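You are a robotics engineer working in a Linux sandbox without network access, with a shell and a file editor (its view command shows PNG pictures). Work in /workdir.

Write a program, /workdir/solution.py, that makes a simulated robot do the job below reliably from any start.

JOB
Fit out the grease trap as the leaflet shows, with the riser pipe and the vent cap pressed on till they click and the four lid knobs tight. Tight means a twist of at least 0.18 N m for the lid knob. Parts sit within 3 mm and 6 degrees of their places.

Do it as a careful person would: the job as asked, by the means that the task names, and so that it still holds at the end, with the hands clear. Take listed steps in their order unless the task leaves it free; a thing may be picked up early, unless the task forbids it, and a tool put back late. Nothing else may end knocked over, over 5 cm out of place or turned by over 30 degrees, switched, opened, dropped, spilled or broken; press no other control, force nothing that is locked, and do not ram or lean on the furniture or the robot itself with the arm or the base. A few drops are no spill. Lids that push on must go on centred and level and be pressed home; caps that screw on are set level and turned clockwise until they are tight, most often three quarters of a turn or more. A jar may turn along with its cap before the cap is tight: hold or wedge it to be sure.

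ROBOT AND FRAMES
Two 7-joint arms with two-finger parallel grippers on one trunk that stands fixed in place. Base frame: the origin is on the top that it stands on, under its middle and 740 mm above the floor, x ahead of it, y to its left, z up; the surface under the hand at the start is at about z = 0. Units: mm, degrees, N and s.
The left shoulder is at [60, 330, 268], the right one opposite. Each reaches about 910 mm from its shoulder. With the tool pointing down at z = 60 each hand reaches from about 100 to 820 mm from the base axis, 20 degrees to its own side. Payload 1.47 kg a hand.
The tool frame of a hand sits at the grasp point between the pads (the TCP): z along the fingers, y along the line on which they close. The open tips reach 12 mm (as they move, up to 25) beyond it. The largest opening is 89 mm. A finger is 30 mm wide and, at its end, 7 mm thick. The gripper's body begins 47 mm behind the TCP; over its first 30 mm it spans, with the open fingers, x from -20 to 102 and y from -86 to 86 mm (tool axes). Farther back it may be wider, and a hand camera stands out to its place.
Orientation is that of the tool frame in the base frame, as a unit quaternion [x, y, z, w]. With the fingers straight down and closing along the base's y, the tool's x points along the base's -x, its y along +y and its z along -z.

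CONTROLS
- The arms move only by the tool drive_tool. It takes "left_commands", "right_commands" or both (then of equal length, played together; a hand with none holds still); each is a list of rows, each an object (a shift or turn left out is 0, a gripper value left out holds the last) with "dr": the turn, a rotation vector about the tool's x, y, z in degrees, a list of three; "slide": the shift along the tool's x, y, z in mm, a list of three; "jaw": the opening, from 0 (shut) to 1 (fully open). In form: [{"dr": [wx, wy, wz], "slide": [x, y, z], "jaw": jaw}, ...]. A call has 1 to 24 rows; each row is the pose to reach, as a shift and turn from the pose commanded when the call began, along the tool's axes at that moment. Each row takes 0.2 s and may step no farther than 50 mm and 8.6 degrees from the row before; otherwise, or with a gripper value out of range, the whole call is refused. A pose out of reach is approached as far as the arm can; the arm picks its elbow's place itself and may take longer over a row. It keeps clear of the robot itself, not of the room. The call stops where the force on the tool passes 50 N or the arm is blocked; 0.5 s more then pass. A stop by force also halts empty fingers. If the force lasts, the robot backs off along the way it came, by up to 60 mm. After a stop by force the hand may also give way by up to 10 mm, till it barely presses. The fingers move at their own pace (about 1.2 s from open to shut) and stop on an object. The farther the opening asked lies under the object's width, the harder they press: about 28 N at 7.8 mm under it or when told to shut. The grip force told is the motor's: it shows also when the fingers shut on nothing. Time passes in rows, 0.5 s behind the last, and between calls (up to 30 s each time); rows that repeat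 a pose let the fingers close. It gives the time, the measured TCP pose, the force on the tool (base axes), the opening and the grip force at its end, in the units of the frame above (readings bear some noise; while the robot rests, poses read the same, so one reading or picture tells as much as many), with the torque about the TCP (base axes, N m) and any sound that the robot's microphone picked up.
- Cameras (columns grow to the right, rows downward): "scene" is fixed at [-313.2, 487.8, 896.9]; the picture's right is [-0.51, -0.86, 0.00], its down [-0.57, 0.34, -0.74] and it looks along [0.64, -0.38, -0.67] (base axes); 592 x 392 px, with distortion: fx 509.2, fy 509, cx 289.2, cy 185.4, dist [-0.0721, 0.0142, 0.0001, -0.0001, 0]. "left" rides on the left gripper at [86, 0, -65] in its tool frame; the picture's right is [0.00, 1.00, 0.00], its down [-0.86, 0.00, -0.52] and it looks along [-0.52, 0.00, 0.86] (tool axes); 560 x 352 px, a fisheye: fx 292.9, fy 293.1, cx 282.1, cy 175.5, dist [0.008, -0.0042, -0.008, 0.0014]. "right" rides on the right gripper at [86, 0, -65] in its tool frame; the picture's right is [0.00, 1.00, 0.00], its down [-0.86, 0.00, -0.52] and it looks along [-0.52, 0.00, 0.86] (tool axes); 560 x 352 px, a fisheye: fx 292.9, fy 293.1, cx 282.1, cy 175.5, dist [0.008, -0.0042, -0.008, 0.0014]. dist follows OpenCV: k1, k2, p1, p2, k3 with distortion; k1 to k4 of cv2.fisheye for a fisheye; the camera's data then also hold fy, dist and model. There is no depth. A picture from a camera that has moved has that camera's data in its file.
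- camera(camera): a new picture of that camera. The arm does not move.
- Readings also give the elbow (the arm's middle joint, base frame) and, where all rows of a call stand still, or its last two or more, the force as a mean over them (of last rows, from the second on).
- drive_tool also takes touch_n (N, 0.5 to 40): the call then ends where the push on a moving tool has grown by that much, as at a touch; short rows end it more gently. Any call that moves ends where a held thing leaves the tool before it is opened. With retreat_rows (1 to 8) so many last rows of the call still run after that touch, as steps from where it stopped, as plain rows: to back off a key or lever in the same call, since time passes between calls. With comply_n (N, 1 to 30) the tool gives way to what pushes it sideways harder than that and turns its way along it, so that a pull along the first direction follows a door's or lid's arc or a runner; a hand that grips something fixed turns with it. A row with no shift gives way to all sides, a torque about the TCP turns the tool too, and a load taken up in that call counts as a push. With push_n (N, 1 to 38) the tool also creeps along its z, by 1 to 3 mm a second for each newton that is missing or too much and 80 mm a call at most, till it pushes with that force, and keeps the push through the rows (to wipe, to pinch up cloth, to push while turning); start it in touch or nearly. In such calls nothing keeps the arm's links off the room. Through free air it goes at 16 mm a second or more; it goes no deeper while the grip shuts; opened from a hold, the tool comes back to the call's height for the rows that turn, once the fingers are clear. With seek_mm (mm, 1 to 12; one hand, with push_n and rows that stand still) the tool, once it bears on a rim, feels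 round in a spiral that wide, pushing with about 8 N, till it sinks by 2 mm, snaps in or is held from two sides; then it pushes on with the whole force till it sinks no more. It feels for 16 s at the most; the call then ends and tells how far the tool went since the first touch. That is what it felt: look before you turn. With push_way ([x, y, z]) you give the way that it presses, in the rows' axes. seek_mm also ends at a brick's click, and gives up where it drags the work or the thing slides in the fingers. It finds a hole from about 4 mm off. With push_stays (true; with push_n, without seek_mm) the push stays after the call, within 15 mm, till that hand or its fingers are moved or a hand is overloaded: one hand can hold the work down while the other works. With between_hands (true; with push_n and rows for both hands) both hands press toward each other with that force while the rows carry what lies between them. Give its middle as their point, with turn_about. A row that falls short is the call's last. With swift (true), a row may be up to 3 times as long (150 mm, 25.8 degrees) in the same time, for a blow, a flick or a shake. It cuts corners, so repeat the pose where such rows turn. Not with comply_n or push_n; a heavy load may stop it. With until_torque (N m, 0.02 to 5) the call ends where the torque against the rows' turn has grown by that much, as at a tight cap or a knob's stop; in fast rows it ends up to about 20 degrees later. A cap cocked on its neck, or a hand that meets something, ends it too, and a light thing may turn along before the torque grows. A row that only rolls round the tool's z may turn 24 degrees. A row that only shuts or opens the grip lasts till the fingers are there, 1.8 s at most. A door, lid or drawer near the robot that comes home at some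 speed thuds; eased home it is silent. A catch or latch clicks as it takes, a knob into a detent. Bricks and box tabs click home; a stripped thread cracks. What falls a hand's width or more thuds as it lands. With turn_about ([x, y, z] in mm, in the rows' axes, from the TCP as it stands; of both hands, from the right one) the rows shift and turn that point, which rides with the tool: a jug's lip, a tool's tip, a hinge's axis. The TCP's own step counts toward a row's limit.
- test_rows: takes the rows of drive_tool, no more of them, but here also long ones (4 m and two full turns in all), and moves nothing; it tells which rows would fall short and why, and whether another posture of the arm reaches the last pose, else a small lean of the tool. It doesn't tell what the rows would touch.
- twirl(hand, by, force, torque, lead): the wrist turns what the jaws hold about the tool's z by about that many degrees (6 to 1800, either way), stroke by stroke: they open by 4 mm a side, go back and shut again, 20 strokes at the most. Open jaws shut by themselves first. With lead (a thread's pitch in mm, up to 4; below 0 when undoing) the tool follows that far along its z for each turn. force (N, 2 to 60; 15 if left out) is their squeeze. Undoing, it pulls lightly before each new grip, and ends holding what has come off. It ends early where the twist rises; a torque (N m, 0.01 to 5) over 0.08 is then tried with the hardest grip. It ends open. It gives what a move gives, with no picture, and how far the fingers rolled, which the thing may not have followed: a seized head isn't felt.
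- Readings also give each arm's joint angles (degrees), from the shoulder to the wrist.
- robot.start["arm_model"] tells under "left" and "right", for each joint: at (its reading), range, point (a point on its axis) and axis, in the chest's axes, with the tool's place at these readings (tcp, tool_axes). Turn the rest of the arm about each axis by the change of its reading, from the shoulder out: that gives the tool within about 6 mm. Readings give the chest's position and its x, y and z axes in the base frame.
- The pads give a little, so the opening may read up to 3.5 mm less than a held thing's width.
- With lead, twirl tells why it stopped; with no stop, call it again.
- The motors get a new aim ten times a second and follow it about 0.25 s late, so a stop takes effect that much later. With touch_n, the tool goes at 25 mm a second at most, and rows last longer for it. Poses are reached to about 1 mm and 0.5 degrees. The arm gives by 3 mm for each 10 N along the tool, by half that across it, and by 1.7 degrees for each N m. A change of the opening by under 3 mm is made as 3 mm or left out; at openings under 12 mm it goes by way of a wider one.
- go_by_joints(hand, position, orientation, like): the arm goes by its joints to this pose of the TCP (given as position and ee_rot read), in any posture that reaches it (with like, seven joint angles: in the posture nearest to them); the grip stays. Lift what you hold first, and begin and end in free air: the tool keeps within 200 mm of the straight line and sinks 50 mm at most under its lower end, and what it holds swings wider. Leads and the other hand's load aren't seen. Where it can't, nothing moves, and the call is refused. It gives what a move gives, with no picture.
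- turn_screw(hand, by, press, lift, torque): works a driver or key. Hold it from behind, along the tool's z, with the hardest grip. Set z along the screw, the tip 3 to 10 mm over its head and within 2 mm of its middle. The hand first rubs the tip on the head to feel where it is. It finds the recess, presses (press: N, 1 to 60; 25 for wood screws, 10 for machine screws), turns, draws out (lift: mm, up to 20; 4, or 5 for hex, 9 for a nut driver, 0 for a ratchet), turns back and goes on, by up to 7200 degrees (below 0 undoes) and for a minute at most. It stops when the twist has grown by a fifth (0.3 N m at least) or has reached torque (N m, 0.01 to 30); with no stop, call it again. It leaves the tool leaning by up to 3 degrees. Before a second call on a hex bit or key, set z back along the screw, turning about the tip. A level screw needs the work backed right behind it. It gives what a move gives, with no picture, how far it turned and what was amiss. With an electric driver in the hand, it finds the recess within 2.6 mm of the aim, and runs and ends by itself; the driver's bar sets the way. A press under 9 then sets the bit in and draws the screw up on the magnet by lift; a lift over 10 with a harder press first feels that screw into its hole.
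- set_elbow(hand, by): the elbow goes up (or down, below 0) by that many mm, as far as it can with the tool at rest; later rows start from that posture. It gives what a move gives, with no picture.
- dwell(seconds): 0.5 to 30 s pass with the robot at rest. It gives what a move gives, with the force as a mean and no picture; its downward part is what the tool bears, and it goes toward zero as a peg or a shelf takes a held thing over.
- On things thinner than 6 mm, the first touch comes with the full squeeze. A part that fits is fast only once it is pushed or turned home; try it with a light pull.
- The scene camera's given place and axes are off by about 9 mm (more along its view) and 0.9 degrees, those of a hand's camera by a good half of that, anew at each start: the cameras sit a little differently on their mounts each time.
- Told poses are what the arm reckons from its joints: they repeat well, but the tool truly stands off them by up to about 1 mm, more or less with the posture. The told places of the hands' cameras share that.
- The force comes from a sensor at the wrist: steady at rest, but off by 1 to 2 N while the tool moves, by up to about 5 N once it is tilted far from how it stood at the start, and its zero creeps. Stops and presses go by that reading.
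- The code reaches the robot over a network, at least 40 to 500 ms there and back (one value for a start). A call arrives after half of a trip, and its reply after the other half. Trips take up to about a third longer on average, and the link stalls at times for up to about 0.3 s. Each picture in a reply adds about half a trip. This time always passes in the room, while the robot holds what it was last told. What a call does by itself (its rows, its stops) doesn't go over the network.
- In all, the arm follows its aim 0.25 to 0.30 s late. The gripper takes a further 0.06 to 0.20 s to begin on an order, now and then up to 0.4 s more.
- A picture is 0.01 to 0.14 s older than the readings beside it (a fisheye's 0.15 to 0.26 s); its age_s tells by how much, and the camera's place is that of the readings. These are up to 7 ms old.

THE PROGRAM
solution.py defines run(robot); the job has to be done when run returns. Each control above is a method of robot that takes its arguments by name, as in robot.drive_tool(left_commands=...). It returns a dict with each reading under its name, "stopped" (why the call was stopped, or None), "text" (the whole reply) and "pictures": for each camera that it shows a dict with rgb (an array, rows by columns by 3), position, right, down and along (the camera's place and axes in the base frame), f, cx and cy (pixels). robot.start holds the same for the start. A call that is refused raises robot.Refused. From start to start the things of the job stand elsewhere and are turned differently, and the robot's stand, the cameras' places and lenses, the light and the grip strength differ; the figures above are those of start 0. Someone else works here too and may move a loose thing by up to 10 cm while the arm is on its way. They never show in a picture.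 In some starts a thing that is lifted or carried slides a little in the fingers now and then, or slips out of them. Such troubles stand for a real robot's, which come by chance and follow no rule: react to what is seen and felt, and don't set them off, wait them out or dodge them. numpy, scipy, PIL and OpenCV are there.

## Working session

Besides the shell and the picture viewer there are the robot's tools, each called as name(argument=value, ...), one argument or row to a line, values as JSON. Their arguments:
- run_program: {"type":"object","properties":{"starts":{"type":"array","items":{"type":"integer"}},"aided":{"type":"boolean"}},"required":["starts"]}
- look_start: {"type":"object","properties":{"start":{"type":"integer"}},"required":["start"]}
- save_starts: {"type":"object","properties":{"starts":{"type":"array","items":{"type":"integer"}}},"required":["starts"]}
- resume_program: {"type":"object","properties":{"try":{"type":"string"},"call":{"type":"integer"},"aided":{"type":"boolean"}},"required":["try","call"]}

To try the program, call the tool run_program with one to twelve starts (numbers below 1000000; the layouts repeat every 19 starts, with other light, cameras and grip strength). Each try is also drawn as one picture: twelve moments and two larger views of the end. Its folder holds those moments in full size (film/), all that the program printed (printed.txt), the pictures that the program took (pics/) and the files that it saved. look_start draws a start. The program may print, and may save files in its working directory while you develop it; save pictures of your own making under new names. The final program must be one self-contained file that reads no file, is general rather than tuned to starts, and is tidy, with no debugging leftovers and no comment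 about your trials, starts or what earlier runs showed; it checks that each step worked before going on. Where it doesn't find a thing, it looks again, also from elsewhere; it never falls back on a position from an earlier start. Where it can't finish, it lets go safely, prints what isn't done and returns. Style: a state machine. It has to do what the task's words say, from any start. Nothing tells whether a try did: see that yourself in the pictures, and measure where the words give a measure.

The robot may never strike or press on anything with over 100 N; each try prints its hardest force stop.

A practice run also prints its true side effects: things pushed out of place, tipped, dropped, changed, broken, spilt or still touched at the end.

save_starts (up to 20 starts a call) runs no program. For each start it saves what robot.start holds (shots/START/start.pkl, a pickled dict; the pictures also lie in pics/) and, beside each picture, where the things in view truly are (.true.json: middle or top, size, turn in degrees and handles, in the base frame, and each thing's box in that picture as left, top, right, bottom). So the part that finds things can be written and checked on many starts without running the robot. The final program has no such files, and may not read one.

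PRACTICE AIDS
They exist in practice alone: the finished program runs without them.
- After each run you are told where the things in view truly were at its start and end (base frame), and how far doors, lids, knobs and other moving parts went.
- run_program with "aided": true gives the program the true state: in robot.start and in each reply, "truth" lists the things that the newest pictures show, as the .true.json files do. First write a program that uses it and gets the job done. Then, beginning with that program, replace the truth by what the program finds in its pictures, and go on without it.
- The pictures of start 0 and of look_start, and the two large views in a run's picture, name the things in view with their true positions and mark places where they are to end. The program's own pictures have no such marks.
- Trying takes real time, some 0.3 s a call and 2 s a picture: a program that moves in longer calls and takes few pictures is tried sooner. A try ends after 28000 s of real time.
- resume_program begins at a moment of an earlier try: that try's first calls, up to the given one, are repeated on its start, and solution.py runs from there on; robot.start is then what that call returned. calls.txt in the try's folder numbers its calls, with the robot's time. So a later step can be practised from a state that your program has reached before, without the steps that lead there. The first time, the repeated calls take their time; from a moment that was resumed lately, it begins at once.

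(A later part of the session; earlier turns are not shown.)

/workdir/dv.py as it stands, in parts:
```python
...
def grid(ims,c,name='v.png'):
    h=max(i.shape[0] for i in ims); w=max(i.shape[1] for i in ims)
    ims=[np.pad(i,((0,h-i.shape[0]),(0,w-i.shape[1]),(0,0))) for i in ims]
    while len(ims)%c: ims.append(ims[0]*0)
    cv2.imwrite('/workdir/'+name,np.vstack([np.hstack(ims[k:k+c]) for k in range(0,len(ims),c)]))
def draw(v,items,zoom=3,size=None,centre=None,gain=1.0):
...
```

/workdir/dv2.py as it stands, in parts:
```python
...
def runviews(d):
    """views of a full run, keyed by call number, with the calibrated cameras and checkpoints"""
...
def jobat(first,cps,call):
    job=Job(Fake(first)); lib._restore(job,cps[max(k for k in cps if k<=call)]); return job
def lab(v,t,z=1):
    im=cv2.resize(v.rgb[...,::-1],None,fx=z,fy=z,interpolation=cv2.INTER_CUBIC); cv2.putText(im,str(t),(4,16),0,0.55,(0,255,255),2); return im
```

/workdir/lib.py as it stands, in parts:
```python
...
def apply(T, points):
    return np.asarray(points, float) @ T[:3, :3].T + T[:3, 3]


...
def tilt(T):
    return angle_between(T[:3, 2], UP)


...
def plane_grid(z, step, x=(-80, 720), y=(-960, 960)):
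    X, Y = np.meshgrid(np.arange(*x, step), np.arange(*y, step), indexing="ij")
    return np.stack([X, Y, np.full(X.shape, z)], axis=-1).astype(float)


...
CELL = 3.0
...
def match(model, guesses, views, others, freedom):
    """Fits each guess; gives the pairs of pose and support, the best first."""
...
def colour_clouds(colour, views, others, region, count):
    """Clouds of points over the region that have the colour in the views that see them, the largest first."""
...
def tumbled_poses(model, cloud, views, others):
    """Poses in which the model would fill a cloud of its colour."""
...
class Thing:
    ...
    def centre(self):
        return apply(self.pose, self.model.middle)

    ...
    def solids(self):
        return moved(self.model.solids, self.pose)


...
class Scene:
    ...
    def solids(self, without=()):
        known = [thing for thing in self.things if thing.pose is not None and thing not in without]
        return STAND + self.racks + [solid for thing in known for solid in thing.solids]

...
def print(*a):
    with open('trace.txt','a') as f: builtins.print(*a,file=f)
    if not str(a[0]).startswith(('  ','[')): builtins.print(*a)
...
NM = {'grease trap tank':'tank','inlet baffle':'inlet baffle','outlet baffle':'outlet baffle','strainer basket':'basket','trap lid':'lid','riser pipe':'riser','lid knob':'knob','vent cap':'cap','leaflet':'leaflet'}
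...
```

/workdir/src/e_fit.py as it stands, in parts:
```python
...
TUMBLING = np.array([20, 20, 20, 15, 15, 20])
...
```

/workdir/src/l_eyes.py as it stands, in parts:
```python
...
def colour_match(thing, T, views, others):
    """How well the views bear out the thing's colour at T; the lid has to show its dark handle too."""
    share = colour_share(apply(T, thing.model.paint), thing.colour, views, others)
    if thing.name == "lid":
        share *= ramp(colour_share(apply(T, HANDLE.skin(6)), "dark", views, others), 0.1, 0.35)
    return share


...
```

```bash
cd /workdir; cat src/h_scene.py src/i_hand.py src/k_move.py; cat dv2.py q1.py
```

```text
# ---------------------------------------------------------------------------
# What is known of the table
# ---------------------------------------------------------------------------

BOARD_TOP = 8.0
MOST_DEPTH = 3.0                    # how far into the ground a fit may put a part
STAND = ([cylinder(radius, z, 60, y) for y in (-330, 330) for radius, z in ((50, (0, 330)), (64, (0, 12)))]
         + [cylinder(48, (0, 85)), box((-100, 75), 30, (80, 110)), cylinder(17, (0, 900), -42)])
STOCK = {"tank": 1, "lid": 1, "leaflet": 1, "inlet baffle": 1, "outlet baffle": 1, "basket": 1, "riser": 1, "knob": 4, "cap": 1}


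@dataclass(eq=False)
class Thing:
    model: Model
    pose: np.ndarray = None         # None while its place isn't known
    seat: np.ndarray = None         # its pose in the tank's frame, once it is in its place
    done: bool = False
    certainty: float = 0.0          # the evidence that it lies that way round and not the other
    lost: bool = False              # it has fallen, and its pose only tells where to look first

    @property
    def name(self):
        return self.model.name

    @property
    def part(self):
        return PARTS[self.name]

    @property
    def colour(self):
        return SIGNS[self.name][0].colour

    @property
    def centre(self):
        return apply(self.pose, self.model.middle)

    @property
    def solids(self):
        return moved(self.model.solids, self.pose)


def patches(mask, least_area, top):
    """Boxes of the given height over the larger patches of an overhead mask."""
    labels, count = ndimage.label(ndimage.binary_opening(mask, iterations=2))
    grid, found = plane_grid(0, CELL), []
    for label in range(1, count + 1):
        cells = grid[labels == label][:, :2]
        if len(cells) * CELL ** 2 > least_area:
            (x, y), (length, width), yaw = cv2.minAreaRect(cells.astype(np.float32))
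            found.append(box(length / 2 + CELL / 2, width / 2 + CELL / 2, (0, top)).moved(flat(x, y, 0, yaw)))
    return found


class Scene:
    def __init__(self):
        self.things = [Thing(MODELS[name]) for name, count in STOCK.items() for _ in range(count)]
        self.tank = self.things[0]
        self.boards, self.racks = [], []
        self.clutter = [box((-60, 720), 960, (0, 135)), box((470, 720), 960, (0, 275))]     # until the table is surveyed
        self.table = self.bare = np.zeros(plane_grid(0, CELL).shape[:2], bool)

    def named(self, name):
        return [thing for thing in self.things if thing.name == name]

    def solids(self, without=()):
        known = [thing for thing in self.things if thing.pose is not None and thing not in without]
        return STAND + self.racks + [solid for thing in known for solid in thing.solids]

    def obstacles(self, without=()):
        return self.solids(without) + self.clutter + ([] if self.tank.pose is None else moved(RAILS, self.tank.pose))

    def inland(self, points):
        """How far the points lie from the table's edge."""
        cells = plane_grid(0, CELL)[self.table][:, :2]
        return np.minimum(points[..., :2] - cells.min(axis=0), cells.max(axis=0) - points[..., :2]).min(axis=-1)

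    def ground(self, point):
        if self.tank.pose is not None and box(122, 72, 999).moved(self.tank.pose).distance(point) < 0:
            return FLOOR
        on_board = any(board.distance(np.r_[point[:2], 1]) < 0 for board in self.boards)
        return BOARD_TOP if on_board else 0.0

    def depth(self, thing, T):
        """How far a part would reach into the ground at T."""
        foot = min(apply(T, thing.model.skin), key=lambda point: point[2])
        return max(0.0, self.ground(foot) - foot[2]) * (thing.name in PARTS)

    def admits(self, thing, T):
        """Whether a part could lie at T without reaching into the ground or the leaflet."""
        sheets = [solid for leaflet in self.named("leaflet") if leaflet.pose is not None for solid in leaflet.solids]
        inside = thing.name in PARTS and clearance(apply(T, thing.model.skin), sheets) < -2 * MOST_DEPTH
        return self.depth(thing, T) < MOST_DEPTH and not inside

    def landing(self, thing, T):
        """Where a thing that falls straight down from T first meets something."""
        points, solids = apply(T, thing.model.skin), self.solids([thing])
        height = points[:, 2].min()
        drops = (drop for drop in np.arange(0, height, 4) if clearance(points - drop * UP, solids) < 0)
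        return raised(T, -next(drops, height))

    def close_tank(self):
        """From here on the tank, its lid and what is under the lid count as one thing."""
        self.tank.model = MODELS["closed tank"]
        self.things = [thing for thing in self.things if thing.seat is None]

    def put(self, thing, T):
        """Notes a thing's pose; what sits in the tank goes with the tank."""
        thing.pose = T
        for other in self.things if thing is self.tank else ():
            if other.seat is not None:
                other.pose = T @ other.seat

    def neighbours(self, thing):
        """The loose parts around a thing, the nearest first."""
        apart = {other: clearance(apply(other.pose, other.model.skin), thing.solids, 140) for other in self.things
                 if other is not thing and other.name in PARTS and other.pose is not None and other.seat is None}
        return sorted((other for other in apart if apart[other] < 140), key=apart.get)

    def free_seats(self, thing):
        taken = [other.seat[:2, 3] for other in self.named(thing.name) if other.seat is not None and other is not thing]
        return [seat for seat in thing.part.seats if all(np.linalg.norm(seat[:2, 3] - xy) > 20 for xy in taken)]

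    def seat_under(self, thing):
        """The seat on which a round part already stands, or None."""
        upright = tilt(thing.pose) < 15 or thing.name == "riser" and tilt(thing.pose) > 165
        for seat in self.free_seats(thing) if thing.name in ROUND_PARTS and upright else ():
            off = thing.centre - apply(self.tank.pose @ seat, thing.model.middle)
            if np.linalg.norm(off[:2]) < 5 and abs(off[2]) < thing.part.slack + 3:
                return seat
        return None

    def map_table(self, views):
        """Finds the table's extent, its bare wood, the green boards and any cloth on it."""
        masks = [view.clear_pixels(STAND) for view in views]
        grid = plane_grid(0, CELL)
        share, seen = overhead(views, masks, ["wood", "green", "orange"], 0)
        evidence = (share - 0.45) * seen
        across = best_run(evidence[(grid[:, 0, 0] > -30) & (grid[:, 0, 0] < 220)].sum(axis=0))
        self.table = np.zeros(share.shape, bool)
        self.table[best_run(evidence[:, across].sum(axis=1)), across] = True
        shares = {colour: cv2.blur(overhead(views, masks, [colour], z)[0], (3, 3)) * self.table
                  for colour, z in (("wood", 0), ("green", BOARD_TOP), ("orange", 30))}
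        self.bare = shares["wood"] + shares["green"] > 0.35
        self.boards = patches(shares["green"] > 0.4, 3000, BOARD_TOP)
        self.clutter = patches(shares["orange"] > 0.4, 2500, 90)

    def free_spots(self, thing, count=50):
        """Level places with room around the thing; the near, roomy ones far from the table's edge come first."""
        grid = plane_grid(0, CELL)[::4, ::4]
        room = (ndimage.distance_transform_edt(self.bare) * CELL)[::4, ::4] + 30
        for solid in self.obstacles([thing]):
            room = np.minimum(room, np.min([solid.distance(grid + z * UP) for z in (4, 60, 115)], axis=0))
        for board in self.boards:
            outside = Solid(board.frame, board.half + 999 * UP).distance(grid)
            room, grid[outside < 0, 2] = np.minimum(room, np.abs(outside)), BOARD_TOP
        size, inland = thing.model.radius, self.inland(grid)
        worth = np.minimum(room - size, 50) + 0.3 * np.minimum(inland, 280) - 0.3 * np.linalg.norm(grid - thing.centre, axis=-1)
        worth[(room < size + 10) | (inland < max(110, size + 30)) | (grid[..., 0] < 130)] = -np.inf
        spots = []
        while len(spots) < count and np.isfinite(worth.max()):
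            spots.append(grid[np.unravel_index(worth.argmax(), worth.shape)])
            worth[np.linalg.norm(grid - spots[-1], axis=-1) < 55] = -np.inf
        return spots


# ---------------------------------------------------------------------------
# Driving one hand
# ---------------------------------------------------------------------------

OUT_OF_REACH = "the pose is out of reach"


class Setback(Exception):
    """A step went wrong in a way that a fresh look and a new plan may mend."""


class NoWay(Setback):
    """A hand can't get to a pose."""


class TankMoved(Setback):
    """The tank has to be found anew."""


class Bump(TankMoved):
    """A hand has run into something, which may have moved."""


class Hand:
    def __init__(self, robot, name):
        self.robot, self.name = robot, name
        self.arm = Arm(robot.start, name)
        self.camera = Camera(robot.start["pictures"][name])
        self.parked = False
        self.load = None            # the thing in the fingers
        self.load_pose = None       # its pose in the tool's frame
        self.clicks = 0             # how many clicks its calls have heard
        self.trail = []             # the postures through which it came, the latest first
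        self.read(robot.start)
        self.aim = self.tool        # the pose last commanded, from which rows count
        self.arrival = self.tool    # the pose in free air from which it went down

    def read(self, reply):
        def reading(key):
            return np.array(reply[f"{self.name}_{key}"], float)

        self.tool = pose(reading("position"), Rotation.from_quat(reading("ee_rot")).as_matrix())
        self.joints, self.opening = reading("joint angles"), float(reading("opening"))
        self.force, self.moment = reading("ft_force"), reading("moment")
        self.stopped = reply.get("stopped") or ""
        self.clicks += any(sound in str(reply.get("heard")) for sound in ("snap", "click"))

    @property
    def load_solids(self):
        return moved(self.load.model.solids, self.load_pose) if self.load else []

    def skin(self, step):
        return hand_skin(self.opening, step, (self.load.model, self.load_pose) if self.load else None)

    def drive(self, rows, **options):
        self.read(self.robot.drive_tool(**{f"{self.name}_commands": rows}, **options))
        if self.stopped or "push_n" in options:
            self.aim = self.tool
        else:
            self.aim = self.aim @ twist([*rows[-1].get("slide", (0, 0, 0)), *rows[-1].get("dr", (0, 0, 0))])

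    def move(self, goal, step=35.0, **options):
        """Goes straight to goal; tells whether it got there."""
        for _ in range(2):
            start = self.aim
            slide, dr = (inv(start) @ goal)[:3, 3], rotvec(inv(start) @ goal)
            count = int(np.clip(np.ceil(max(np.linalg.norm(slide) / step, np.linalg.norm(dr) / 6)), 1, 24))
            self.drive([{"slide": list(slide * k / count), "dr": list(dr * k / count)} for k in range(1, count + 1)], **options)
            if self.stopped:
                share = np.clip((inv(start) @ self.tool)[:3, 3] @ slide / (slide @ slide + 1e-9), 0, 1)
                on_line = start @ twist(share * np.r_[slide, dr])
                self.aim = on_line if self.is_at(on_line) else self.tool
                return False
            if self.is_at(goal):
                return True
            self.aim = self.tool
        self.stopped = OUT_OF_REACH
        return False

    def is_at(self, T):
        return np.linalg.norm(self.tool[:3, 3] - T[:3, 3]) < 2.5

    def push_down(self, force, rows=5, way=(0, 0, 0), **options):
        """Presses downward for so many rows, and meanwhile goes along way."""
        slides = np.linspace(np.zeros(3), np.dot(way, self.aim[:3, :3]), rows + 1)[1:]
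        self.drive([{"slide": list(slide)} for slide in slides], push_n=force, push_way=list(-self.aim[2, :3]), **options)

    def swing(self, goal, posture):
        reply = self.robot.go_by_joints(hand=self.name, position=list(goal[:3, 3]), like=list(posture),
                                        orientation=list(Rotation.from_matrix(goal[:3, :3]).as_quat()))
        self.trail = [self.joints, *self.trail[:3]]
        self.read(reply)
        self.aim = self.arrival = self.tool if self.stopped else goal

    def rise(self):
        """Goes straight up to the height at which it arrived; where the arm can't, it draws back along the fingers."""
        for _ in range(3):
            height = self.arrival[2, 3] - self.aim[2, 3]
            if height < 3 or self.move(raised(self.aim, height)):
                return
            if self.stopped != OUT_OF_REACH:
                raise Setback(f"the {self.name} hand was stopped on its way up: {self.stopped}")
            if self.arrival[2, 3] - self.aim[2, 3] < 30:
                break
            self.move(self.aim @ shift(z=-20), 10, touch_n=6)
        self.arrival = self.tool

    def twirl(self, **options):
        """Tells whether the turning ended at the twist asked for."""
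        self.read(self.robot.twirl(hand=self.name, **options))
        self.aim = self.tool
        return "torque" in self.stopped

    def open_to(self, opening):
        if abs(opening - self.opening) > 1.5 or opening == 0:
            self.drive([{"jaw": float(np.clip(opening / FULL_OPENING, 0, 1))}])

    def rest(self):
        self.read(self.robot.dwell(seconds=0.5))

    def look(self):
        self.rest()
        rgb = self.robot.camera(camera=self.name)["pictures"][self.name]["rgb"]
        return View(self.camera, rgb, self.tool, self.opening, self.load_solids)


class Mover:
    """Takes the hands through free air; only one is out at a time."""

    def __init__(self, planner):
        self.planner, self.hands = planner, planner.hands

    def go(self, hand, goal, posture):
        for other in self.hands:
            if other is not hand:
                self.park(other)
        hand.parked = False
        self.travel(hand, goal, posture)

    def park(self, hand):
        if not hand.parked:
            self.travel(hand, hand.arm.rest_pose, REST)
            hand.parked = True

    def travel(self, hand, goal, posture):
        """Goes by the joints, and by another route where the robot refuses one."""
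        hand.rise()
        tried = 0
        for _ in range(4):
            route = next(itertools.islice(self.planner.routes(hand, posture), tried, None), None)
            if route and self.follow(hand, route, goal):
                return
            tried = 0 if self.unfold(hand) else tried + 1
        self.planner.refused.append((hand, goal))
        raise NoWay(f"there is no clear way for the {hand.name} hand")

    def unfold(self, hand):
        """Takes a hand that is drawn in close to the robot straight ahead into the open; tells whether it did."""
        way = np.array([150.0, 0, 0])
        if hand.joints[3] < 135 or hand.tool[0, 3] > 220 or not self.planner.has_room(hand, way):
            return False
        hand.move(pose(way) @ hand.aim, 25)
        trace('unfolded', hand, (hand.stopped, hand.joints.round()))
        hand.arrival = hand.tool
        if hand.stopped not in ("", OUT_OF_REACH):
            raise Setback(f"the {hand.name} hand was stopped on its way: {hand.stopped}")
        return True

    def follow(self, hand, route, goal):
        legs = [q for a, b in zip([hand.joints, *route], route) for q in hand.arm.legs(a, b)]
        for q in legs:
            try:
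                hand.swing(goal if q is legs[-1] else hand.arm.forward(q)[0][0], q)
            except hand.robot.Refused:
                trace('refused', hand, (hand.joints.round(), np.round(q)))
                return False
            if "force" in hand.stopped or "blocked" in hand.stopped:
                self.planner.refused.append((hand, goal))
                hand.arrival = raised(hand.tool, 60)
                raise Bump(f"the {hand.name} hand ran into something: {hand.stopped}")
            if hand.stopped:
                raise Setback(f"the {hand.name} hand was stopped on its way: {hand.stopped}")
        return True
from dv import *
import lib
def runviews(d):
    """views of a full run, keyed by call number, with the calibrated cameras and checkpoints"""
    L=readlog(d); first=pickle.load(open(d+'/first.pkl','rb')); cams={h:Camera(first['pictures'][h]) for h in HANDS}
    cps={k:pickle.loads(v) for k,v in pickle.load(open(d+'/cps.pkl','rb')).items()}
    for h,v in zip(HANDS,cps[max(cps)]['hands']): cams[h].mount,cams[h].gains=v['mount'],v['gains']
    V={}; i=int(open(d+'/base.txt').read()) if os.path.exists(d+'/base.txt') else 0; R={}
    for n,k,r in L:
        if n not in('start','note'): i+=1
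        R[i]=(n,k,r)
        if 'left_position' in r: last=r
        if n=='camera' and k['camera'] in HANDS:
            h=k['camera']; v=View(cams[h],r['pictures'][h]['rgb'],tool_of(last,h),last[h+'_opening']); v.hand=h; v.truth=r.get('truth'); V[i]=v
    return V,cps,R,first
class Fake:
    Refused=ZeroDivisionError
    def __init__(s,start): s.start=start
def jobat(first,cps,call):
    job=Job(Fake(first)); lib._restore(job,cps[max(k for k in cps if k<=call)]); return job
def lab(v,t,z=1):
    im=cv2.resize(v.rgb[...,::-1],None,fx=z,fy=z,interpolation=cv2.INTER_CUBIC); cv2.putText(im,str(t),(4,16),0,0.55,(0,255,255),2); return im
import pickle,sys,numpy as np
L=pickle.load(open(f'runs/{sys.argv[1]}/log.pkl','rb')); a,b=int(sys.argv[2]),int(sys.argv[3])
import os
base=int(open(f'runs/{sys.argv[1]}/base.txt').read()) if os.path.exists(f'runs/{sys.argv[1]}/base.txt') else 0
L=[x for x in L if x[0]!='note']
for i,(n,k,r) in enumerate(L):
    i+=base
    if a<=i<=b:
        h=k.get('hand') or k.get('camera') or ('left' if 'left_commands' in k else 'right')
        kk={x:v for x,v in k.items() if x not in('left_commands','right_commands','like','orientation','position','hand','push_way')}
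        rows=k.get(h+'_commands')
        if rows: kk['rows']=(len(rows),{x:np.round(v,1).tolist() for x,v in rows[-1].items()})
        if 'position' in k: kk['to']=np.round(k['position']).tolist()
        if 'refused' in r: print(i,n,h,kk,'REFUSED',r['refused'][:260]); continue
        extra=[l for l in r['text'].split('\n') if not l.startswith(('left_','right_','chest','time_s'))]
        print(i,n,h,kk,'t',r.get('time_s'),r.get(h+'_position'),np.round(r.get(h+'_joint angles',0)).tolist(),'F',r.get(h+'_ft_force'),'op',r.get(h+'_opening'),' | '.join(extra)[:230])
print([ (i+base,r['heard']) for i,(n,k,r) in enumerate(L) if r.get('heard')])
```

```bash
cd /workdir; sed -n 268,330p src/l_eyes.py; head -20 src/g_find.py; ls runs | tail -14; cat dv.py; cat t83.py
```

```text
        return sum(len(thing.model.outline(thing.pose, view, self.scene.solids([thing]))) for view in views) >= 30

    def refit_tank(self, views):
        """Refines the tank's pose, if the views show it."""
        tank = self.scene.tank
        if not self.show(tank, views):
            return
        T = self.refit(tank, views, SLIGHTLY)
        if T is None:
            raise TankMoved("the tank is no longer where it was")
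        self.scene.put(tank, T)

    def refit_load(self, hand, view):
        """Measures how the load sits in the fingers, where it may have slid down or swung."""
        bare = View(view.camera, view.rgb, view.tool, view.opening)
        spin = 0 if hand.load.name in ROUND_PARTS else 1
        pads, others = view.tool @ shift(z=12), self.scene.solids([hand.load])

        def best(guesses, freedom):
            return max((fit_pose(hand.load.model, T, [bare], freedom, (7, 4, 2.5, 2), others, view.tool[:3, :3]) for T in guesses),
                       key=lambda fit: fit[1])

        slid = best([raised(view.tool @ hand.load_pose, -drop) for drop in (0, 4, 8, 12, 16)], (1.5, 1, 5, 0, 0, spin))
        swung = best([pads @ turn(y=angle) @ inv(pads) @ slid[0] for angle in (0, -4, 4, -9, 9, -16, 16)], (5, 1, 5, spin, 5, spin))
        T, support = swung if swung[1] > slid[1] + 0.09 else slid
        trace('load', hand.load, [(round(s, 2), (np.r_[(inv(view.tool) @ P @ pose(hand.load.model.middle))[:3, 3] - (hand.load_pose @ pose(hand.load.model.middle))[:3, 3], rotvec(inv(view.tool) @ P @ inv(hand.load_pose))]).round(1).tolist()) for P, s in (slid, swung)], T=T)
        if support > LEAST_SUPPORT:
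            hand.load_pose = inv(view.tool) @ T


# ---------------------------------------------------------------------------
# Finding things
# ---------------------------------------------------------------------------

CELL = 3.0
VIVID = ("red", "yellow", "blue")


@dataclass
class Sign:
    """How a thing in one attitude shows from above: a patch of colour at some height."""
    colour: str
    height: float
    half: tuple                     # half the patch's length and width, or its radius
    attitudes: list                 # the thing's poses that give this patch, seen from its middle on the ground


# The ways in which a round part lies: how high its middle is then, and how far its axis is tipped.
047_start170
047_start171
048_start172
048_start173
048_start174
048_start175
048_start176
048_start177
048_start178
048_start179
048_start180
048_start181
048_start182
048_start183
import os; os.system('sh /workdir/mklib.sh')
from lib import *
from rl import readlog
import builtins,lib; print=lib.print=builtins.print
import pickle,time,sys
np.set_printoptions(suppress=True,precision=2,linewidth=170)
def tool_of(r,h): return pose(r[h+'_position'],Rotation.from_quat(r[h+'_ee_rot']).as_matrix())
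def dataset(d,cal=True):
    L=readlog(d); cams={h:Camera(L[0][2]['pictures'][h]) for h in HANDS}; V=[]; note={}; truth=None
    for n,k,r in L:
        if 'left_position' in r: last=r
        if n=='note':
            note=k
            if k['tag']=='truth': truth=k['things']
        if n=='camera' and k['camera'] in HANDS:
            h=k['camera']; v=View(cams[h],r['pictures'][h]['rgb'],tool_of(last,h),last[h+'_opening']); v.hand=h; v.note=note; v.tag=note.get('tag'); v.truth=r.get('truth'); V.append(v)
    if cal:
        f=d+'/cal.pkl'
        if not os.path.exists(f):
            for h in HANDS: calibrate(cams[h],[v for v in V if v.hand==h and v.tag=='survey'])
            pickle.dump({h:(c.mount,c.gains) for h,c in cams.items()},open(f,'wb'))
        for h,(m,g) in pickle.load(open(f,'rb')).items(): cams[h].mount,cams[h].gains=m,g
    return V,cams,truth,L
def six(T): return np.r_[T[:3,3],rotvec(T)]
DS=[f'runs/007_start{s}' for s in [0,1,3,4,5,6,7,10,13,17]]
def rect(v,T,ra,rb,res,grid=20,gain=1):
    # plane z=0 of T
    A,B=np.meshgrid(np.arange(ra[0],ra[1],res*np.sign(ra[1]-ra[0])),np.arange(rb[0],rb[1],res*np.sign(rb[1]-rb[0])))
    uv=v.project(apply(T,np.stack([A,B,0*A],-1))).astype(np.float32)
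    im=cv2.remap(v.rgb,uv,None,cv2.INTER_CUBIC)[...,::-1].copy()
    im=(255*(im/255.)**(1/gain)).astype(np.uint8); ov=im.copy()
    for x in range(-1000,1000,grid):
        i=np.argmin(abs(A[0]-x))
        if abs(A[0,i]-x)<res: cv2.line(ov,(i,0),(i,9999),(255,255,0),1); cv2.putText(im,str(x),(i+1,10),0,0.33,(0,0,255),1)
        i=np.argmin(abs(B[:,0]-x))
        if abs(B[i,0]-x)<res: cv2.line(ov,(0,i),(9999,i),(255,255,0),1); cv2.putText(im,str(x),(0,i-1),0,0.33,(0,0,255),1)
    return cv2.addWeighted(im,0.8,ov,0.2,0)
def grid(ims,c,name='v.png'):
    h=max(i.shape[0] for i in ims); w=max(i.shape[1] for i in ims)
    ims=[np.pad(i,((0,h-i.shape[0]),(0,w-i.shape[1]),(0,0))) for i in ims]
    while len(ims)%c: ims.append(ims[0]*0)
    cv2.imwrite('/workdir/'+name,np.vstack([np.hstack(ims[k:k+c]) for k in range(0,len(ims),c)]))
def draw(v,items,zoom=3,size=None,centre=None,gain=1.0):
    P=[v.project(apply(T,m.outline(T,v)[:,:3])) for m,T in items]
    A=np.vstack(P) if P else np.zeros((0,2))
    if centre is None: centre=(A.min(0)+A.max(0))/2 if len(A) else np.array([280,176])
    if size is None: size=(np.ptp(A,axis=0)+16) if len(A) else (100,100)
    size=np.array(size,float)*np.ones(2); o=np.array(centre)-size/2
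    im=cv2.warpAffine(v.rgb[...,::-1],np.array([[zoom,0,-o[0]*zoom],[0,zoom,-o[1]*zoom]]),tuple((size*zoom).astype(int)),flags=cv2.INTER_CUBIC)
    im=(255*(im/255.)**(1/gain)).astype(np.uint8)
    for k,p in enumerate(P):
        for x,y in (p-o)*zoom: cv2.circle(im,(int(x*16),int(y*16)),12,[(255,0,255),(0,255,0),(255,255,0)][k%3],-1,cv2.LINE_AA,4)
    return im
def fitdims(make,p,T,views,freedom,reaches=(4,3,2,2,1.5),sig=3.0):
    # make(params)->Model ; joint fit of dims and pose (world-frame twist about T origin)
    names=list(p); x=np.r_[[p[n] for n in names],np.zeros(6)].astype(float); x0=x.copy(); n=len(names)
    P=lambda x: pose(T[:3,3])@twist(x[n:])@pose(rotation=T[:3,:3])
    def alledges(x,v):
        m=make(**dict(zip(names,x))); eye=apply(inv(P(x)),v.eye[:3,3])
        return placed(P(x),np.vstack([m.edges]+[flanks(b,eye,1e9) if 0 else np.vstack([flanks(b,eye,b.half[2]*2/8.01)]) for b in m.barrels])),m
    for reach in reaches:
        data=[]
        for v in views:
            E,m=alledges(x,v); seen=v.sees(E[:,:3])
            for s in moved(m.solids,P(x)): seen&=~s.hides(E[:,:3],v.eye[:3,3],-0.45)
            if seen.sum()>5: data.append((v,seen,*search_edges(v,v.tones,E[seen],reach)))
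        def res(x): return np.concatenate([np.sum((v.project(alledges(x,v)[0][seen,:3])-f)*nn,1)*np.sqrt(s) for v,seen,f,nn,s in data]+[(x-x0)[:n]/sig,x[n:]/(np.array(freedom)+1e-4)/3])
        r=least_squares(res,x,loss='soft_l1',f_scale=0.3,max_nfev=6); x=r.x
    print({a:round(float(b),2) for a,b in zip(names,x)},'pose',P(x)[:3,3],rotvec(P(x)),'res',np.median(abs(r.fun)).round(2))
    return make(**dict(zip(names,x))),P(x)
def L(a,b,n): 
    return line(a,b,np.linalg.norm(np.subtract(a,b))/(n+.01))
def RC(x,y,z,n,m,x0=0):
    c=[(x0-x,-y,z),(x0+x,-y,z),(x0+x,y,z),(x0-x,y,z)]
    return np.vstack([L(c[i-1],c[i],n if i%2 else m) for i in range(4)])
def WF(x,y,z0,z1,n,m,k):
    return np.vstack([RC(x,y,z0,n,m),RC(x,y,z1,n,m)]+[L((a*x,b*y,z0),(a*x,b*y,z1),k) for a in(-1,1) for b in (-1,1)])
NM={'grease trap tank':'tank','inlet baffle':'inlet baffle','outlet baffle':'outlet baffle','strainer basket':'basket','trap lid':'lid','riser pipe':'riser','lid knob':'knob','vent cap':'cap','leaflet':'leaflet'}
from dv2 import *
def go(d,call,n,lost,guess=None,name='knob'):
    V,cps,R,first=runviews('runs/'+d); job=jobat(first,cps,call-1); th=job.thing
    ks=[k for k in V if k<=call][-n:]; views=[V[k] for k in ks]
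    tr=[t for t in views[-1].truth if NM.get(t['name'])==name]
    if guess is not None: th.pose=pose(np.array(guess)-th.model.middle)
    th.lost=lost; t=min(tr,key=lambda t:np.linalg.norm(th.centre-t['centre'])); t0=time.time()
    T=job.eyes.find_in(th,views,150+110*lost); C=lambda T:apply(T,th.model.middle)
    print(d,call,'true',t['centre'],t['tilt'],'->',None if T is None else ((C(T)-t['centre']).round(1),round(tilt(T))),'%.0fs'%(time.time()-t0))
    L=sorted(job.eyes.dbg,key=lambda c:-c[1])[:4]
    print('     ',' '.join('(w%.2f s%.2f c%.2f d%.0f t%.0f)'%(w,s,job.eyes.credit(th,T,views),np.linalg.norm(C(T)-t['centre']),tilt(T)) for w,s,T in L))
    return views,th,T
if __name__=='__main__':
    go('047_start167',247,2,False); go('047_start171',190,2,False); go('047_start169',159,3,True,(322,-141,133)); go('047_start167',396,3,True,(413,-245,138))
    go('047_start167',167,2,False,(186,152,13)); go('047_start171',163,2,False,(205,176,16)); go('047_start160',201,2,False)
```

```bash
cd /workdir; ls runs/048*172*; cut -c1-200 runs/048*172/trace.txt | grep -n -i "basket\|setback" | head -60
```

```text
calls.txt
cps.pkl
film
film.png
first.pkl
log.pkl
pics
printed.txt
solution.py
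trace.txt
9:   54 stock basket (0.37, 0.57) at [430.8 509.2  58.5] t0.0 err [ 0.8  0.2 -0.5] true t0 dyaw -0.3
27:Setback in INSERT: dropped on purpose
29:Setback in RECOVER: the inlet baffle slipped out of the fingers
33:   86 refit basket (0.5, 1.0, 1.8) at [429.5 509.8  58.5] t0.0 err [-0.5  0.8 -0.5] true t0 dyaw 0.0
41:   111 refit basket (0.57, 0.99, 1.2) at [430.  508.9  58.5] t0.0 err [ 0.  -0.1 -0.5] true t0 dyaw 0.0
49:   136 refit basket (0.55, 0.99, 1.0) at [430.  509.2  58.5] t0.0 err [ 0.   0.2 -0.5] true t0 dyaw -0.0
57:   161 refit basket (0.53, 0.99, 1.4) at [429.6 509.3  58.5] t0.0 err [-0.4  0.3 -0.5] true t0 dyaw -0.1
85:Setback in INSERT: the inlet baffle did not go in
108:Setback in INSERT: the inlet baffle did not go in
121:Setback in INSERT: the inlet baffle did not go in
135:DONE inlet baffle [([335.0, 284.0, 62.0], -90.0, 0)] setbacks 5 plans 7
154:DONE outlet baffle [([335.0, 190.0, 60.0], -90.0, 0)] setbacks 0 plans 1
155:[328 t684 cpu125] LOCATE basket
156:   334 inspect basket [(0.55, 0.74), (0.42, 0.74)] at [430.6 509.3  58.5] t0.0 err [ 0.6  0.3 -0.5] true t0 dyaw 0.0
157:[334 t698 cpu127] PLAN basket
158:   plan basket left lean 0 w 12 cost 5.4 (1.5 3.9) op 31 23 seat+0 [336. 326.  13.] tilt 0
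159:[334 t698 cpu127] PICK basket
160:   339 refit basket (0.67, 0.93, 0.7) at [430.3 508.9  58.5] t0.0 err [ 0.3 -0.1 -0.5] true t0 dyaw -0.1
162:[344 t719 cpu127] INSERT basket
163:DROPPED basket share 0.79 [286. 262. 292.]
164:Setback in INSERT: dropped on purpose
165:[348 t724 cpu127] RECOVER basket
166:Setback in RECOVER: the basket slipped out of the fingers
167:[348 t724 cpu127] RECOVER basket
168:[348 t724 cpu127] LOCATE basket
169:   358 inspect basket [(0.02, 0.15), (0.19, 0.38), (0.19, 0.37), (0.18, 0.23), (0.06, 0.14)] at [333.2 327.5  61.8] t0.0 err [ -0.8  16.5 -77.2] true t45 dyaw -0.5
171:   364 inspect basket [(0.16, 0.32)] at [331.6 328.2  61.8] t0.0 err [ -2.4  17.2 -77.2] true t45 dyaw -0.8
172:[364 t752 cpu136] PLAN basket
173:   plan basket left lean 15 w 12 cost 9.7 (4.4 2.3) op 31 23 seat+0 [336. 326.  13.] tilt 0
174:[364 t752 cpu137] PICK basket
175:Setback in PICK: the left hand was stopped on its way down: stopped in row 8 (left hand): the force on the tool changed by as much as was asked; the commanded pose now lies on the row's line, as far a
176:[367 t767 cpu137] RECOVER basket
177:[368 t769 cpu137] LOCATE basket
178:   374 inspect basket [(0.12, 0.25)] at [332.4 328.8  61.8] t0.0 err [ -1.6  17.8 -77.2] true t45 dyaw -0.1
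179:   384 inspect basket [(0.22, 0.38)] at [335.  327.2  61.8] t0.0 err [  1.   16.2 -77.2] true t45 dyaw 0.2
181:   390 inspect basket [(0.12, 0.26)] at [335.  326.4  61.8] t0.0 err [  1.   15.4 -77.2] true t45 dyaw -0.3
182:[390 t812 cpu147] PLAN basket
183:   plan basket left lean 0 w 12 cost 13.2 (7.3 5.9) op 31 23 seat+0 [336. 326.  13.] tilt 0
184:[390 t812 cpu148] PICK basket
185:Setback in PICK: the left hand was stopped on its way down: stopped in row 5 (left hand): the force on the tool changed by as much as was asked; the commanded pose now lies on the row's line, as far a
186:[393 t822 cpu148] RECOVER basket
187:[394 t823 cpu148] LOCATE basket
188:   400 inspect basket [(0.14, 0.26)] at [335.1 325.9  61.8] t0.0 err [  2.1  14.9 -77.2] true t45 dyaw -0.9
189:   410 inspect basket [(0.18, 0.32)] at [333.1 327.6  61.8] t0.0 err [  0.1  16.6 -77.2] true t45 dyaw 0.1
191:   416 inspect basket [(0.14, 0.26)] at [334.5 327.7  61.8] t0.0 err [  1.5  16.7 -77.2] true t45 dyaw 1.6
192:[416 t865 cpu159] PLAN basket
193:   plan basket right lean -30 w 12 cost 14.0 (5.3 3.7) op 31 23 seat+0 [336. 326.  13.] tilt 0
194:[416 t865 cpu160] PICK basket
195:Setback in PICK: the right hand was stopped on its way down: stopped in row 8 (right hand): the force on the tool changed by as much as was asked; the commanded pose now lies on the row's line, as far
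196:[423 t891 cpu160] RECOVER basket
197:[424 t893 cpu160] LOCATE basket
198:   434 inspect basket [(0.14, 0.27)] at [334.1 327.1  61.8] t0.0 err [  1.1  15.1 -76.2] true t46 dyaw -0.5
199:   443 inspect basket [(0.17, 0.31)] at [333.4 328.4  61.8] t0.0 err [  0.4  16.4 -76.2] true t46 dyaw -0.1
201:   449 inspect basket [(0.14, 0.25)] at [333.9 327.3  61.8] t0.0 err [  0.9  15.3 -76.2] true t46 dyaw -0.8
202:[449 t944 cpu172] PLAN basket
203:   plan basket left lean 0 w 12 cost 14.8 (8.6 6.2) op 31 23 seat+0 [336. 326.  13.] tilt 0
204:[449 t944 cpu173] PICK basket
205:Setback in PICK: the left hand was stopped on its way down: stopped in row 7 (left hand): the force on the tool changed by as much as was asked; the commanded pose now lies on the row's line, as far a
206:[452 t957 cpu173] RECOVER basket
207:[453 t959 cpu173] LOCATE basket
```

```bash
cd /workdir; cat > t86.py <<'E'
from dv2 import *
d=sys.argv[1]; call=int(sys.argv[2]); n=int(sys.argv[3])
V,cps,R,first=runviews('runs/'+d)
ks=[k for k in V if k<=call][-n:]
grid([lab(V[k],k) for k in ks],3)
E
python3 t86.py 048_start172 364 6; cp v.png v2.png;  python3 t86.py 048_start174 300 6; cut -c1-170 runs/048*174/trace.txt | grep -n -i "basket\|setback" | tail -42 | head -30; grep -n "basket" -A12 src/f_parts.py | head -70
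```

```text
160:   314 inspect basket [(0.15, 0.33)] at [333.9 -74.7  61.8] t0.0 err [  1.9  14.3 -77.2] true t45 dyaw -0.7
161:[314 t767 cpu240] PLAN basket
162:   plan basket right lean 0 w 12 cost 4.5 (2.9 1.6) op 31 23 seat+0 [335. -74.  13.] tilt 0
163:[314 t767 cpu240] PICK basket
164:Setback in PICK: the right hand was stopped on its way down: stopped in row 7 (right hand): the force on the tool changed by as much as was asked; the commanded pose now 
165:[317 t779 cpu240] RECOVER basket
166:[318 t781 cpu240] LOCATE basket
167:   324 inspect basket [(0.15, 0.31)] at [334.4 -73.2  61.8] t0.0 err [  1.4  15.8 -77.2] true t44 dyaw -1.5
168:   334 inspect basket [(0.26, 0.43), (0.17, 0.21), (0.17, 0.3)] at [332.4 -75.3  61.8] t0.0 err [ -0.6  13.7 -77.2] true t45 dyaw 0.2
173:   340 inspect basket [(0.13, 0.28)] at [331.4 -75.5  61.8] t0.0 err [ -1.6  13.5 -77.2] true t45 dyaw -1.9
174:[340 t826 cpu251] PLAN basket
175:   plan basket left lean 0 w 12 cost 5.4 (3.2 1.7) op 31 23 seat+0 [335. -74.  13.] tilt 0
176:[340 t826 cpu252] PICK basket
177:Setback in PICK: the left hand was stopped on its way down: stopped in row 7 (left hand): the force on the tool changed by as much as was asked; the commanded pose now li
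178:[346 t849 cpu252] RECOVER basket
179:[347 t851 cpu252] LOCATE basket
180:   353 inspect basket [(0.12, 0.26)] at [331.5 -74.1  61.8] t0.0 err [ -1.5  14.9 -77.2] true t45 dyaw 0.1
181:   363 inspect basket [(0.25, 0.46), (0.22, 0.29), (0.12, 0.28)] at [332.  -75.   61.8] t0.0 err [ -1.   14.  -77.2] true t45 dyaw 0.1
186:   369 inspect basket [(0.14, 0.3)] at [329.8 -74.1  61.8] t0.0 err [ -3.2  14.9 -77.2] true t45 dyaw -0.3
187:[369 t898 cpu265] PLAN basket
188:   plan basket left lean 0 w 12 cost 5.4 (3.4 2.1) op 31 23 seat+0 [335. -74.  13.] tilt 0
189:[369 t898 cpu266] PICK basket
190:Setback in PICK: the left hand was stopped on its way down: stopped in row 7 (left hand): the force on the tool changed by as much as was asked; the commanded pose now li
191:[372 t913 cpu266] RECOVER basket
192:[373 t914 cpu266] LOCATE basket
193:   379 inspect basket [(0.14, 0.28)] at [330.6 -74.3  61.8] t0.0 err [ -2.4  14.7 -77.2] true t45 dyaw -0.0
194:   389 inspect basket [(0.25, 0.47), (0.2, 0.28), (0.12, 0.28)] at [333.2 -75.   61.8] t0.0 err [  0.2  14.  -77.2] true t45 dyaw 0.1
199:   395 inspect basket [(0.14, 0.29)] at [333.4 -74.2  61.8] t0.0 err [  0.4  14.8 -77.2] true t45 dyaw -0.2
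200:[395 t957 cpu279] PLAN basket
201:   plan basket right lean 0 w 12 cost 6.1 (3.4 2.1) op 31 23 seat+0 [335. -74.  13.] tilt 0
59:def basket_model():
60-    bar = box(5.8, 62.7, (89, 101))
61-    solids = frame_of((33, 63), (30, 60), (0, 70)) + [box(33, 63, (0, 3)), bar]
62-    solids += [box(5.8, (s * 60, s * 63), (70, 95)) for s in (-1, 1)]
63-    edges = [wireframe(box(33, 63, (0, 70)), 4), rectangle(29.8, 59.8, 70), rectangle(5.7, 62.5, 101, 3)]
64:    return Model("basket", solids, np.vstack(edges))
65-
66-
67-def riser_model():
68-    barrels = [cylinder(18.7, (16, 52)), cylinder(19.7, (0, 16))]
69-    edges = [ring(18.7, 52), ring(15, 52), ring(19.7, 0), ring(15.5, 0)]
70-    return Model("riser", barrels, np.vstack(edges), barrels)
71-
72-
73-def knob_model():
74-    barrels = [cylinder(14.3, (8.5, 20)), cylinder(7.2, (0, 8.5))]
75-    edges = [ring(14.3, 20), ring(14.3, 8.5), ring(7.2, 0, count=16), ring(5.3, 20, count=24)]
76-    return Model("knob", barrels, np.vstack(edges), barrels)
--
95:    baffle_model("outlet baffle", 98), basket_model(), riser_model(), knob_model(), cap_model(), leaflet_model())}
96-
97-
98-ROUND_PARTS = ("riser", "knob", "cap")
99-ROUND = 24                                  # how many turns stand for a round part's symmetry
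100-SLIGHT = (0, -15, 15, -30, 30)
101-HALFWAY = (-45, -60, 45, 60)
102-STEEP = (-75, -90, 75, 90)
103-REVERSED = (180, -165, 165, -150, 150)
104-ACROSS = (-75, -90, -105, -120, 75, 90, 105, 120)
105-
106-
107-@dataclass(eq=False)
--
188:    "basket": Part([shift(BASKET_X, 0, FLOOR)], RIM - FLOOR, 2.5, 2,
189-                   bar_grips(97, 12, (90,)) + end_grips(93, 52) + side_grips(96.5, 12, 6, (0, -30, 30), room=19)
190-                   + side_grips(35, 70, -21, (0, -30, 30)), [UPRIGHT, turned(on_side(101, 33), 8)], (-30, 30)),
191-    "lid": Part([shift(z=RIM)], STUD_TOP - RIM, 2.5, 1, bar_grips(34, 11, (0, 180)), [UPRIGHT]),
192-    "knob": Part([shift(x, y, RIM + LID_THICKNESS) for x, y in STUDS], STUD_TOP - RIM - LID_THICKNESS, 7.0, ROUND,
193-                 grips(14, 9, 27, SLIGHT[:1]) + grips(14, 5, 27, SLIGHT[1:] + HALFWAY + STEEP, corner=5)
194-                 + grips(14, 4, 27, SLIGHT[:3], aside=(-7, 7))
195-                 + grips(14, 3, 27, (30, 38, -52, -60, 60) + ACROSS, cost=2) + grips(14, 3, 27, (180,))
196-                 + grips(14, 2.2, 27, (128,), corner=-16) + side_grips(10, 20, 5, (0, -8, 8))
197-                 + side_grips(10, 20, 2, (-1, 1), roll=4.5),
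198-                 [STANDING, turned(on_side(20, 14.3), 4), turned(on_side(20, 22), 4), [upside_down(20)]]),
199-    "cap": Part([shift(VENT_X, 0, RIM + 6)], VENT_TOP - 6, 5.0, ROUND,
200-                grips(10, 6, 30, SLIGHT[:1]) + grips(10, 4, 30, SLIGHT[1:] + HALFWAY + STEEP, corner=5)
```

View /workdir/v2.png

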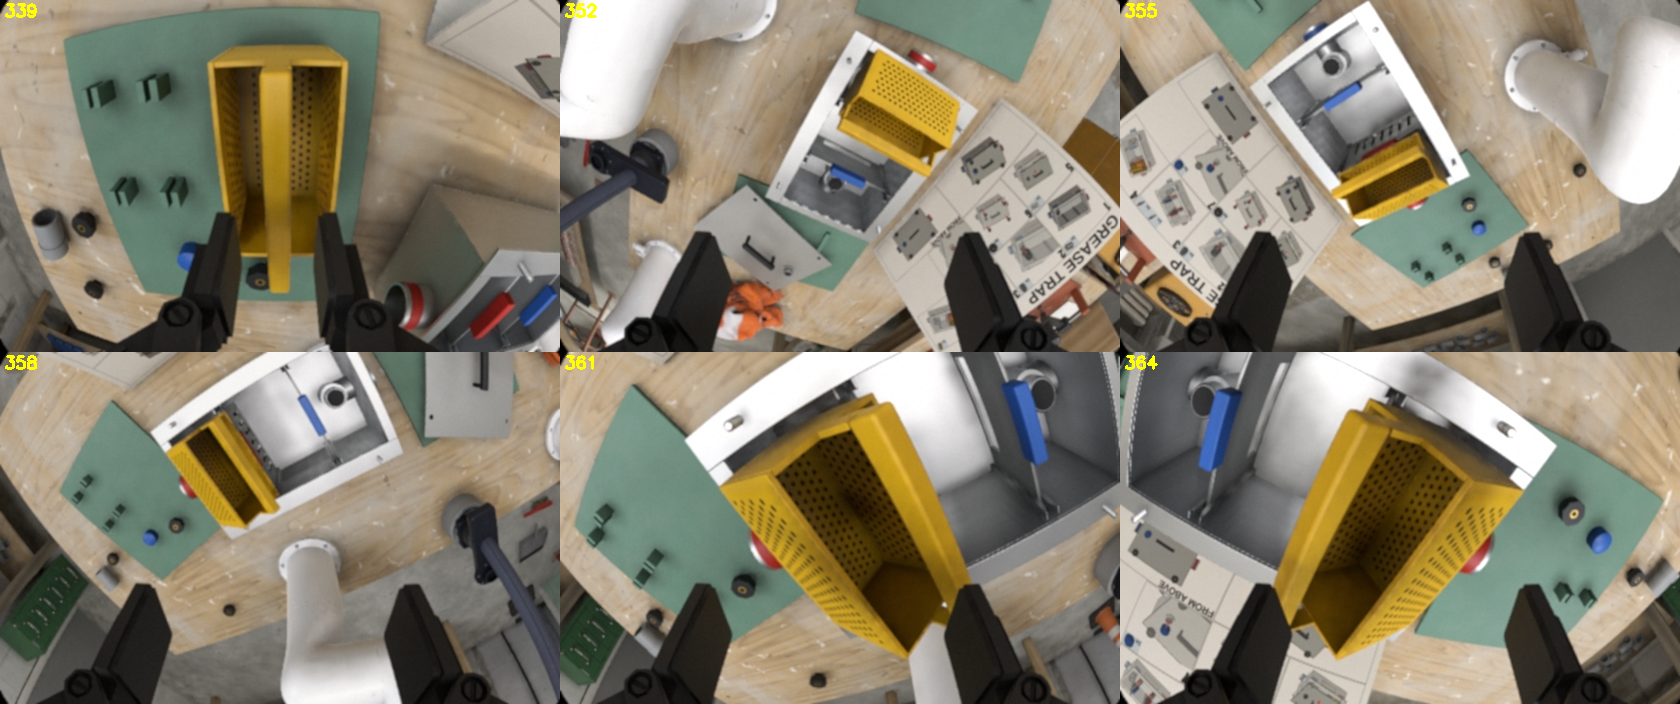

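```bash
cd /workdir; cat src/e_fit.py; cat > t87.py <<'E'
from dv2 import *
d=sys.argv[1]; call=int(sys.argv[2]); n=int(sys.argv[3])
V,cps,R,first=runviews('runs/'+d); job=jobat(first,cps,call-1); th=job.thing; E=job.eyes
views=[V[k] for k in V if k<=call][-n:]
t=[t for t in views[-1].truth if NM.get(t['name'])==th.name][0]; print(t['centre'],t['tilt'])
others=E.scene.solids([th]); near = np.linalg.norm(plane_grid(0, CELL)[..., :2] - th.centre[:2], axis=-1) < 260
C=lambda T:apply(T,th.model.middle)
ims=[]
for cloud in colour_clouds(th.colour, views, others, E.scene.table&near, 2):
    print(len(cloud),cloud.mean(0),cloud.min(0),cloud.max(0))
    g=tumbled_poses(th.model, cloud, views, others)
    for T in g: print('  guess',C(T)-t['centre'],round(tilt(T)))
    M=match(th.model,g,views,others,TUMBLING)
    for T,s in M: print('  fit',C(T)-t['centre'],round(tilt(T)),round(s,2),colour_match(th,T,views,others))
    if M: ims+=[draw(v,[(th.model,M[0][0])],3,180) for v in views]
grid(ims,3)
E
python3 t87.py 048_start172 358 3
```

```text
# ---------------------------------------------------------------------------
# Fitting a model's edges to pictures
# ---------------------------------------------------------------------------

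@dataclass
class Model:
    """A thing in its own frame: origin in the middle of its foot, z up."""
    name: str
    solids: list
    edges: np.ndarray
    barrels: list = field(default_factory=list)     # cylinders whose flanks count as edges
    marks: list = field(default_factory=list)       # pairs of points and a colour that tell its ends apart
    painted: int = None                             # how many of the solids bear its colour, if not all

    @cached_property
    def skin(self):
        return skin(self.solids, 12)

    @cached_property
    def middle(self):
        return (self.skin.min(axis=0) + self.skin.max(axis=0)) / 2

    @cached_property
    def radius(self):
        return np.linalg.norm(self.skin - self.middle, axis=1).max()

    @cached_property
    def paint(self):
        """Points just under its coloured surface."""
        points = skin(self.solids[:self.painted], 6 if self.painted else 12)
        return points + 0.15 * ((points.min(axis=0) + points.max(axis=0)) / 2 - points)

    def edges_toward(self, eye):
        """The edges that the model itself doesn't hide from eye, all in its own frame."""
        edges = np.vstack([self.edges] + [flanks(barrel, eye) for barrel in self.barrels])
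        for solid in self.solids:
            edges = edges[~solid.hides(edges[:, :3], eye, -0.45)]
        return edges

    def outline(self, T, view, others=()):
        """The edges that view shows of the model at T, in the model's frame."""
        edges = self.edges_toward(apply(inv(T), view.eye[:3, 3]))
        return edges[view.sees(apply(T, edges[:, :3]), others)]


def placed(T, edges):
    return np.hstack([apply(T, edges[:, :3]), edges[:, 3:] @ T[:3, :3].T])


# How far a fit may move a pose: shifts in mm, then turns in degrees.
SLIDE = np.array([20, 20, 0, 0, 0, 0])
SLIGHTLY = np.array([1, 1, 0, 0, 0, 1])
PLANAR = np.array([20, 20, 0, 0, 0, 20])
FREE = np.array([20, 20, 10, 5, 5, 20])
TUMBLING = np.array([20, 20, 20, 15, 15, 20])


def fit_pose(model, T, views, freedom, reaches=(6, 4, 2.5, 2), others=(), axes=np.eye(3)):
    """Moves the model from T onto the edges in the views.

    Gives the pose and its support, the share of its visible edges that the pictures bear out."""
    free = np.asarray(freedom) > 0
    stiffness = np.diag(1 / np.asarray(freedom, float)[free] ** 2)
    tones = [view.tones for view in views]
    total, support = np.zeros(6), 0.0
    for reach in reaches:
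        centre = apply(T, model.middle)
        rows, misses, strengths = [], [], []
        for view, tone in zip(views, tones):
            edges = placed(T, model.outline(T, view, others))
            if len(edges) < 8:
                continue
            found, normal, strength = search_edges(view, tone, edges, reach)
            pixels = view.project(edges[:, :3])
            slope = np.stack([np.sum((view.project(edges[:, :3] + step) - pixels) * normal, axis=1)
                              for step in np.eye(3)], axis=1)
            rows.append(np.hstack([slope @ axes, np.radians(np.cross(edges[:, :3] - centre, slope)) @ axes]))
            misses.append(np.sum((found - pixels) * normal, axis=1))
            strengths.append(strength)
        if not rows:
            return T, 0.0
        J, miss, strength = np.vstack(rows)[:, free], np.concatenate(misses), np.concatenate(strengths)
        step = np.zeros(free.sum())
        for scale in np.geomspace(reach, reach / 3, 5):
            weight = strength / (1 + ((miss - J @ step) / scale) ** 2) ** 2
            step = np.linalg.solve((J.T * weight) @ J + stiffness, (J.T * weight) @ miss - stiffness @ total[free])
        support = float(np.mean(strength * np.exp(-((miss - J @ step) / 1.2) ** 2)))
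        six = np.zeros(6)
        six[free] = step
        total += six
        frame = pose(centre, axes)
        T = frame @ twist(six) @ inv(frame) @ T
    return T, support
[334.0, 311.0, 139.0] 45
6256 [337.74 320.07 112.61] [274. 270.  15.] [394. 366. 195.]
  guess [ 8.18  9.11 -3.76] 92
  guess [ 8.03 10.58 -3.18] 92
  guess [-6.27 12.23 -3.12] 97
  guess [-5.94 12.87 -1.95] 97
  guess [-4.61 13.03 -1.47] 98
  fit [ 7.84  5.33 -4.73] 96 0.31 0.983890175819397
  fit [-8.09 13.    0.9 ] 96 0.29 0.9773052334785461
  fit [-1.77 14.01 -3.04] 99 0.26 0.974786102771759
  fit [-4.67 13.22  1.05] 97 0.25 0.9712581634521484
```

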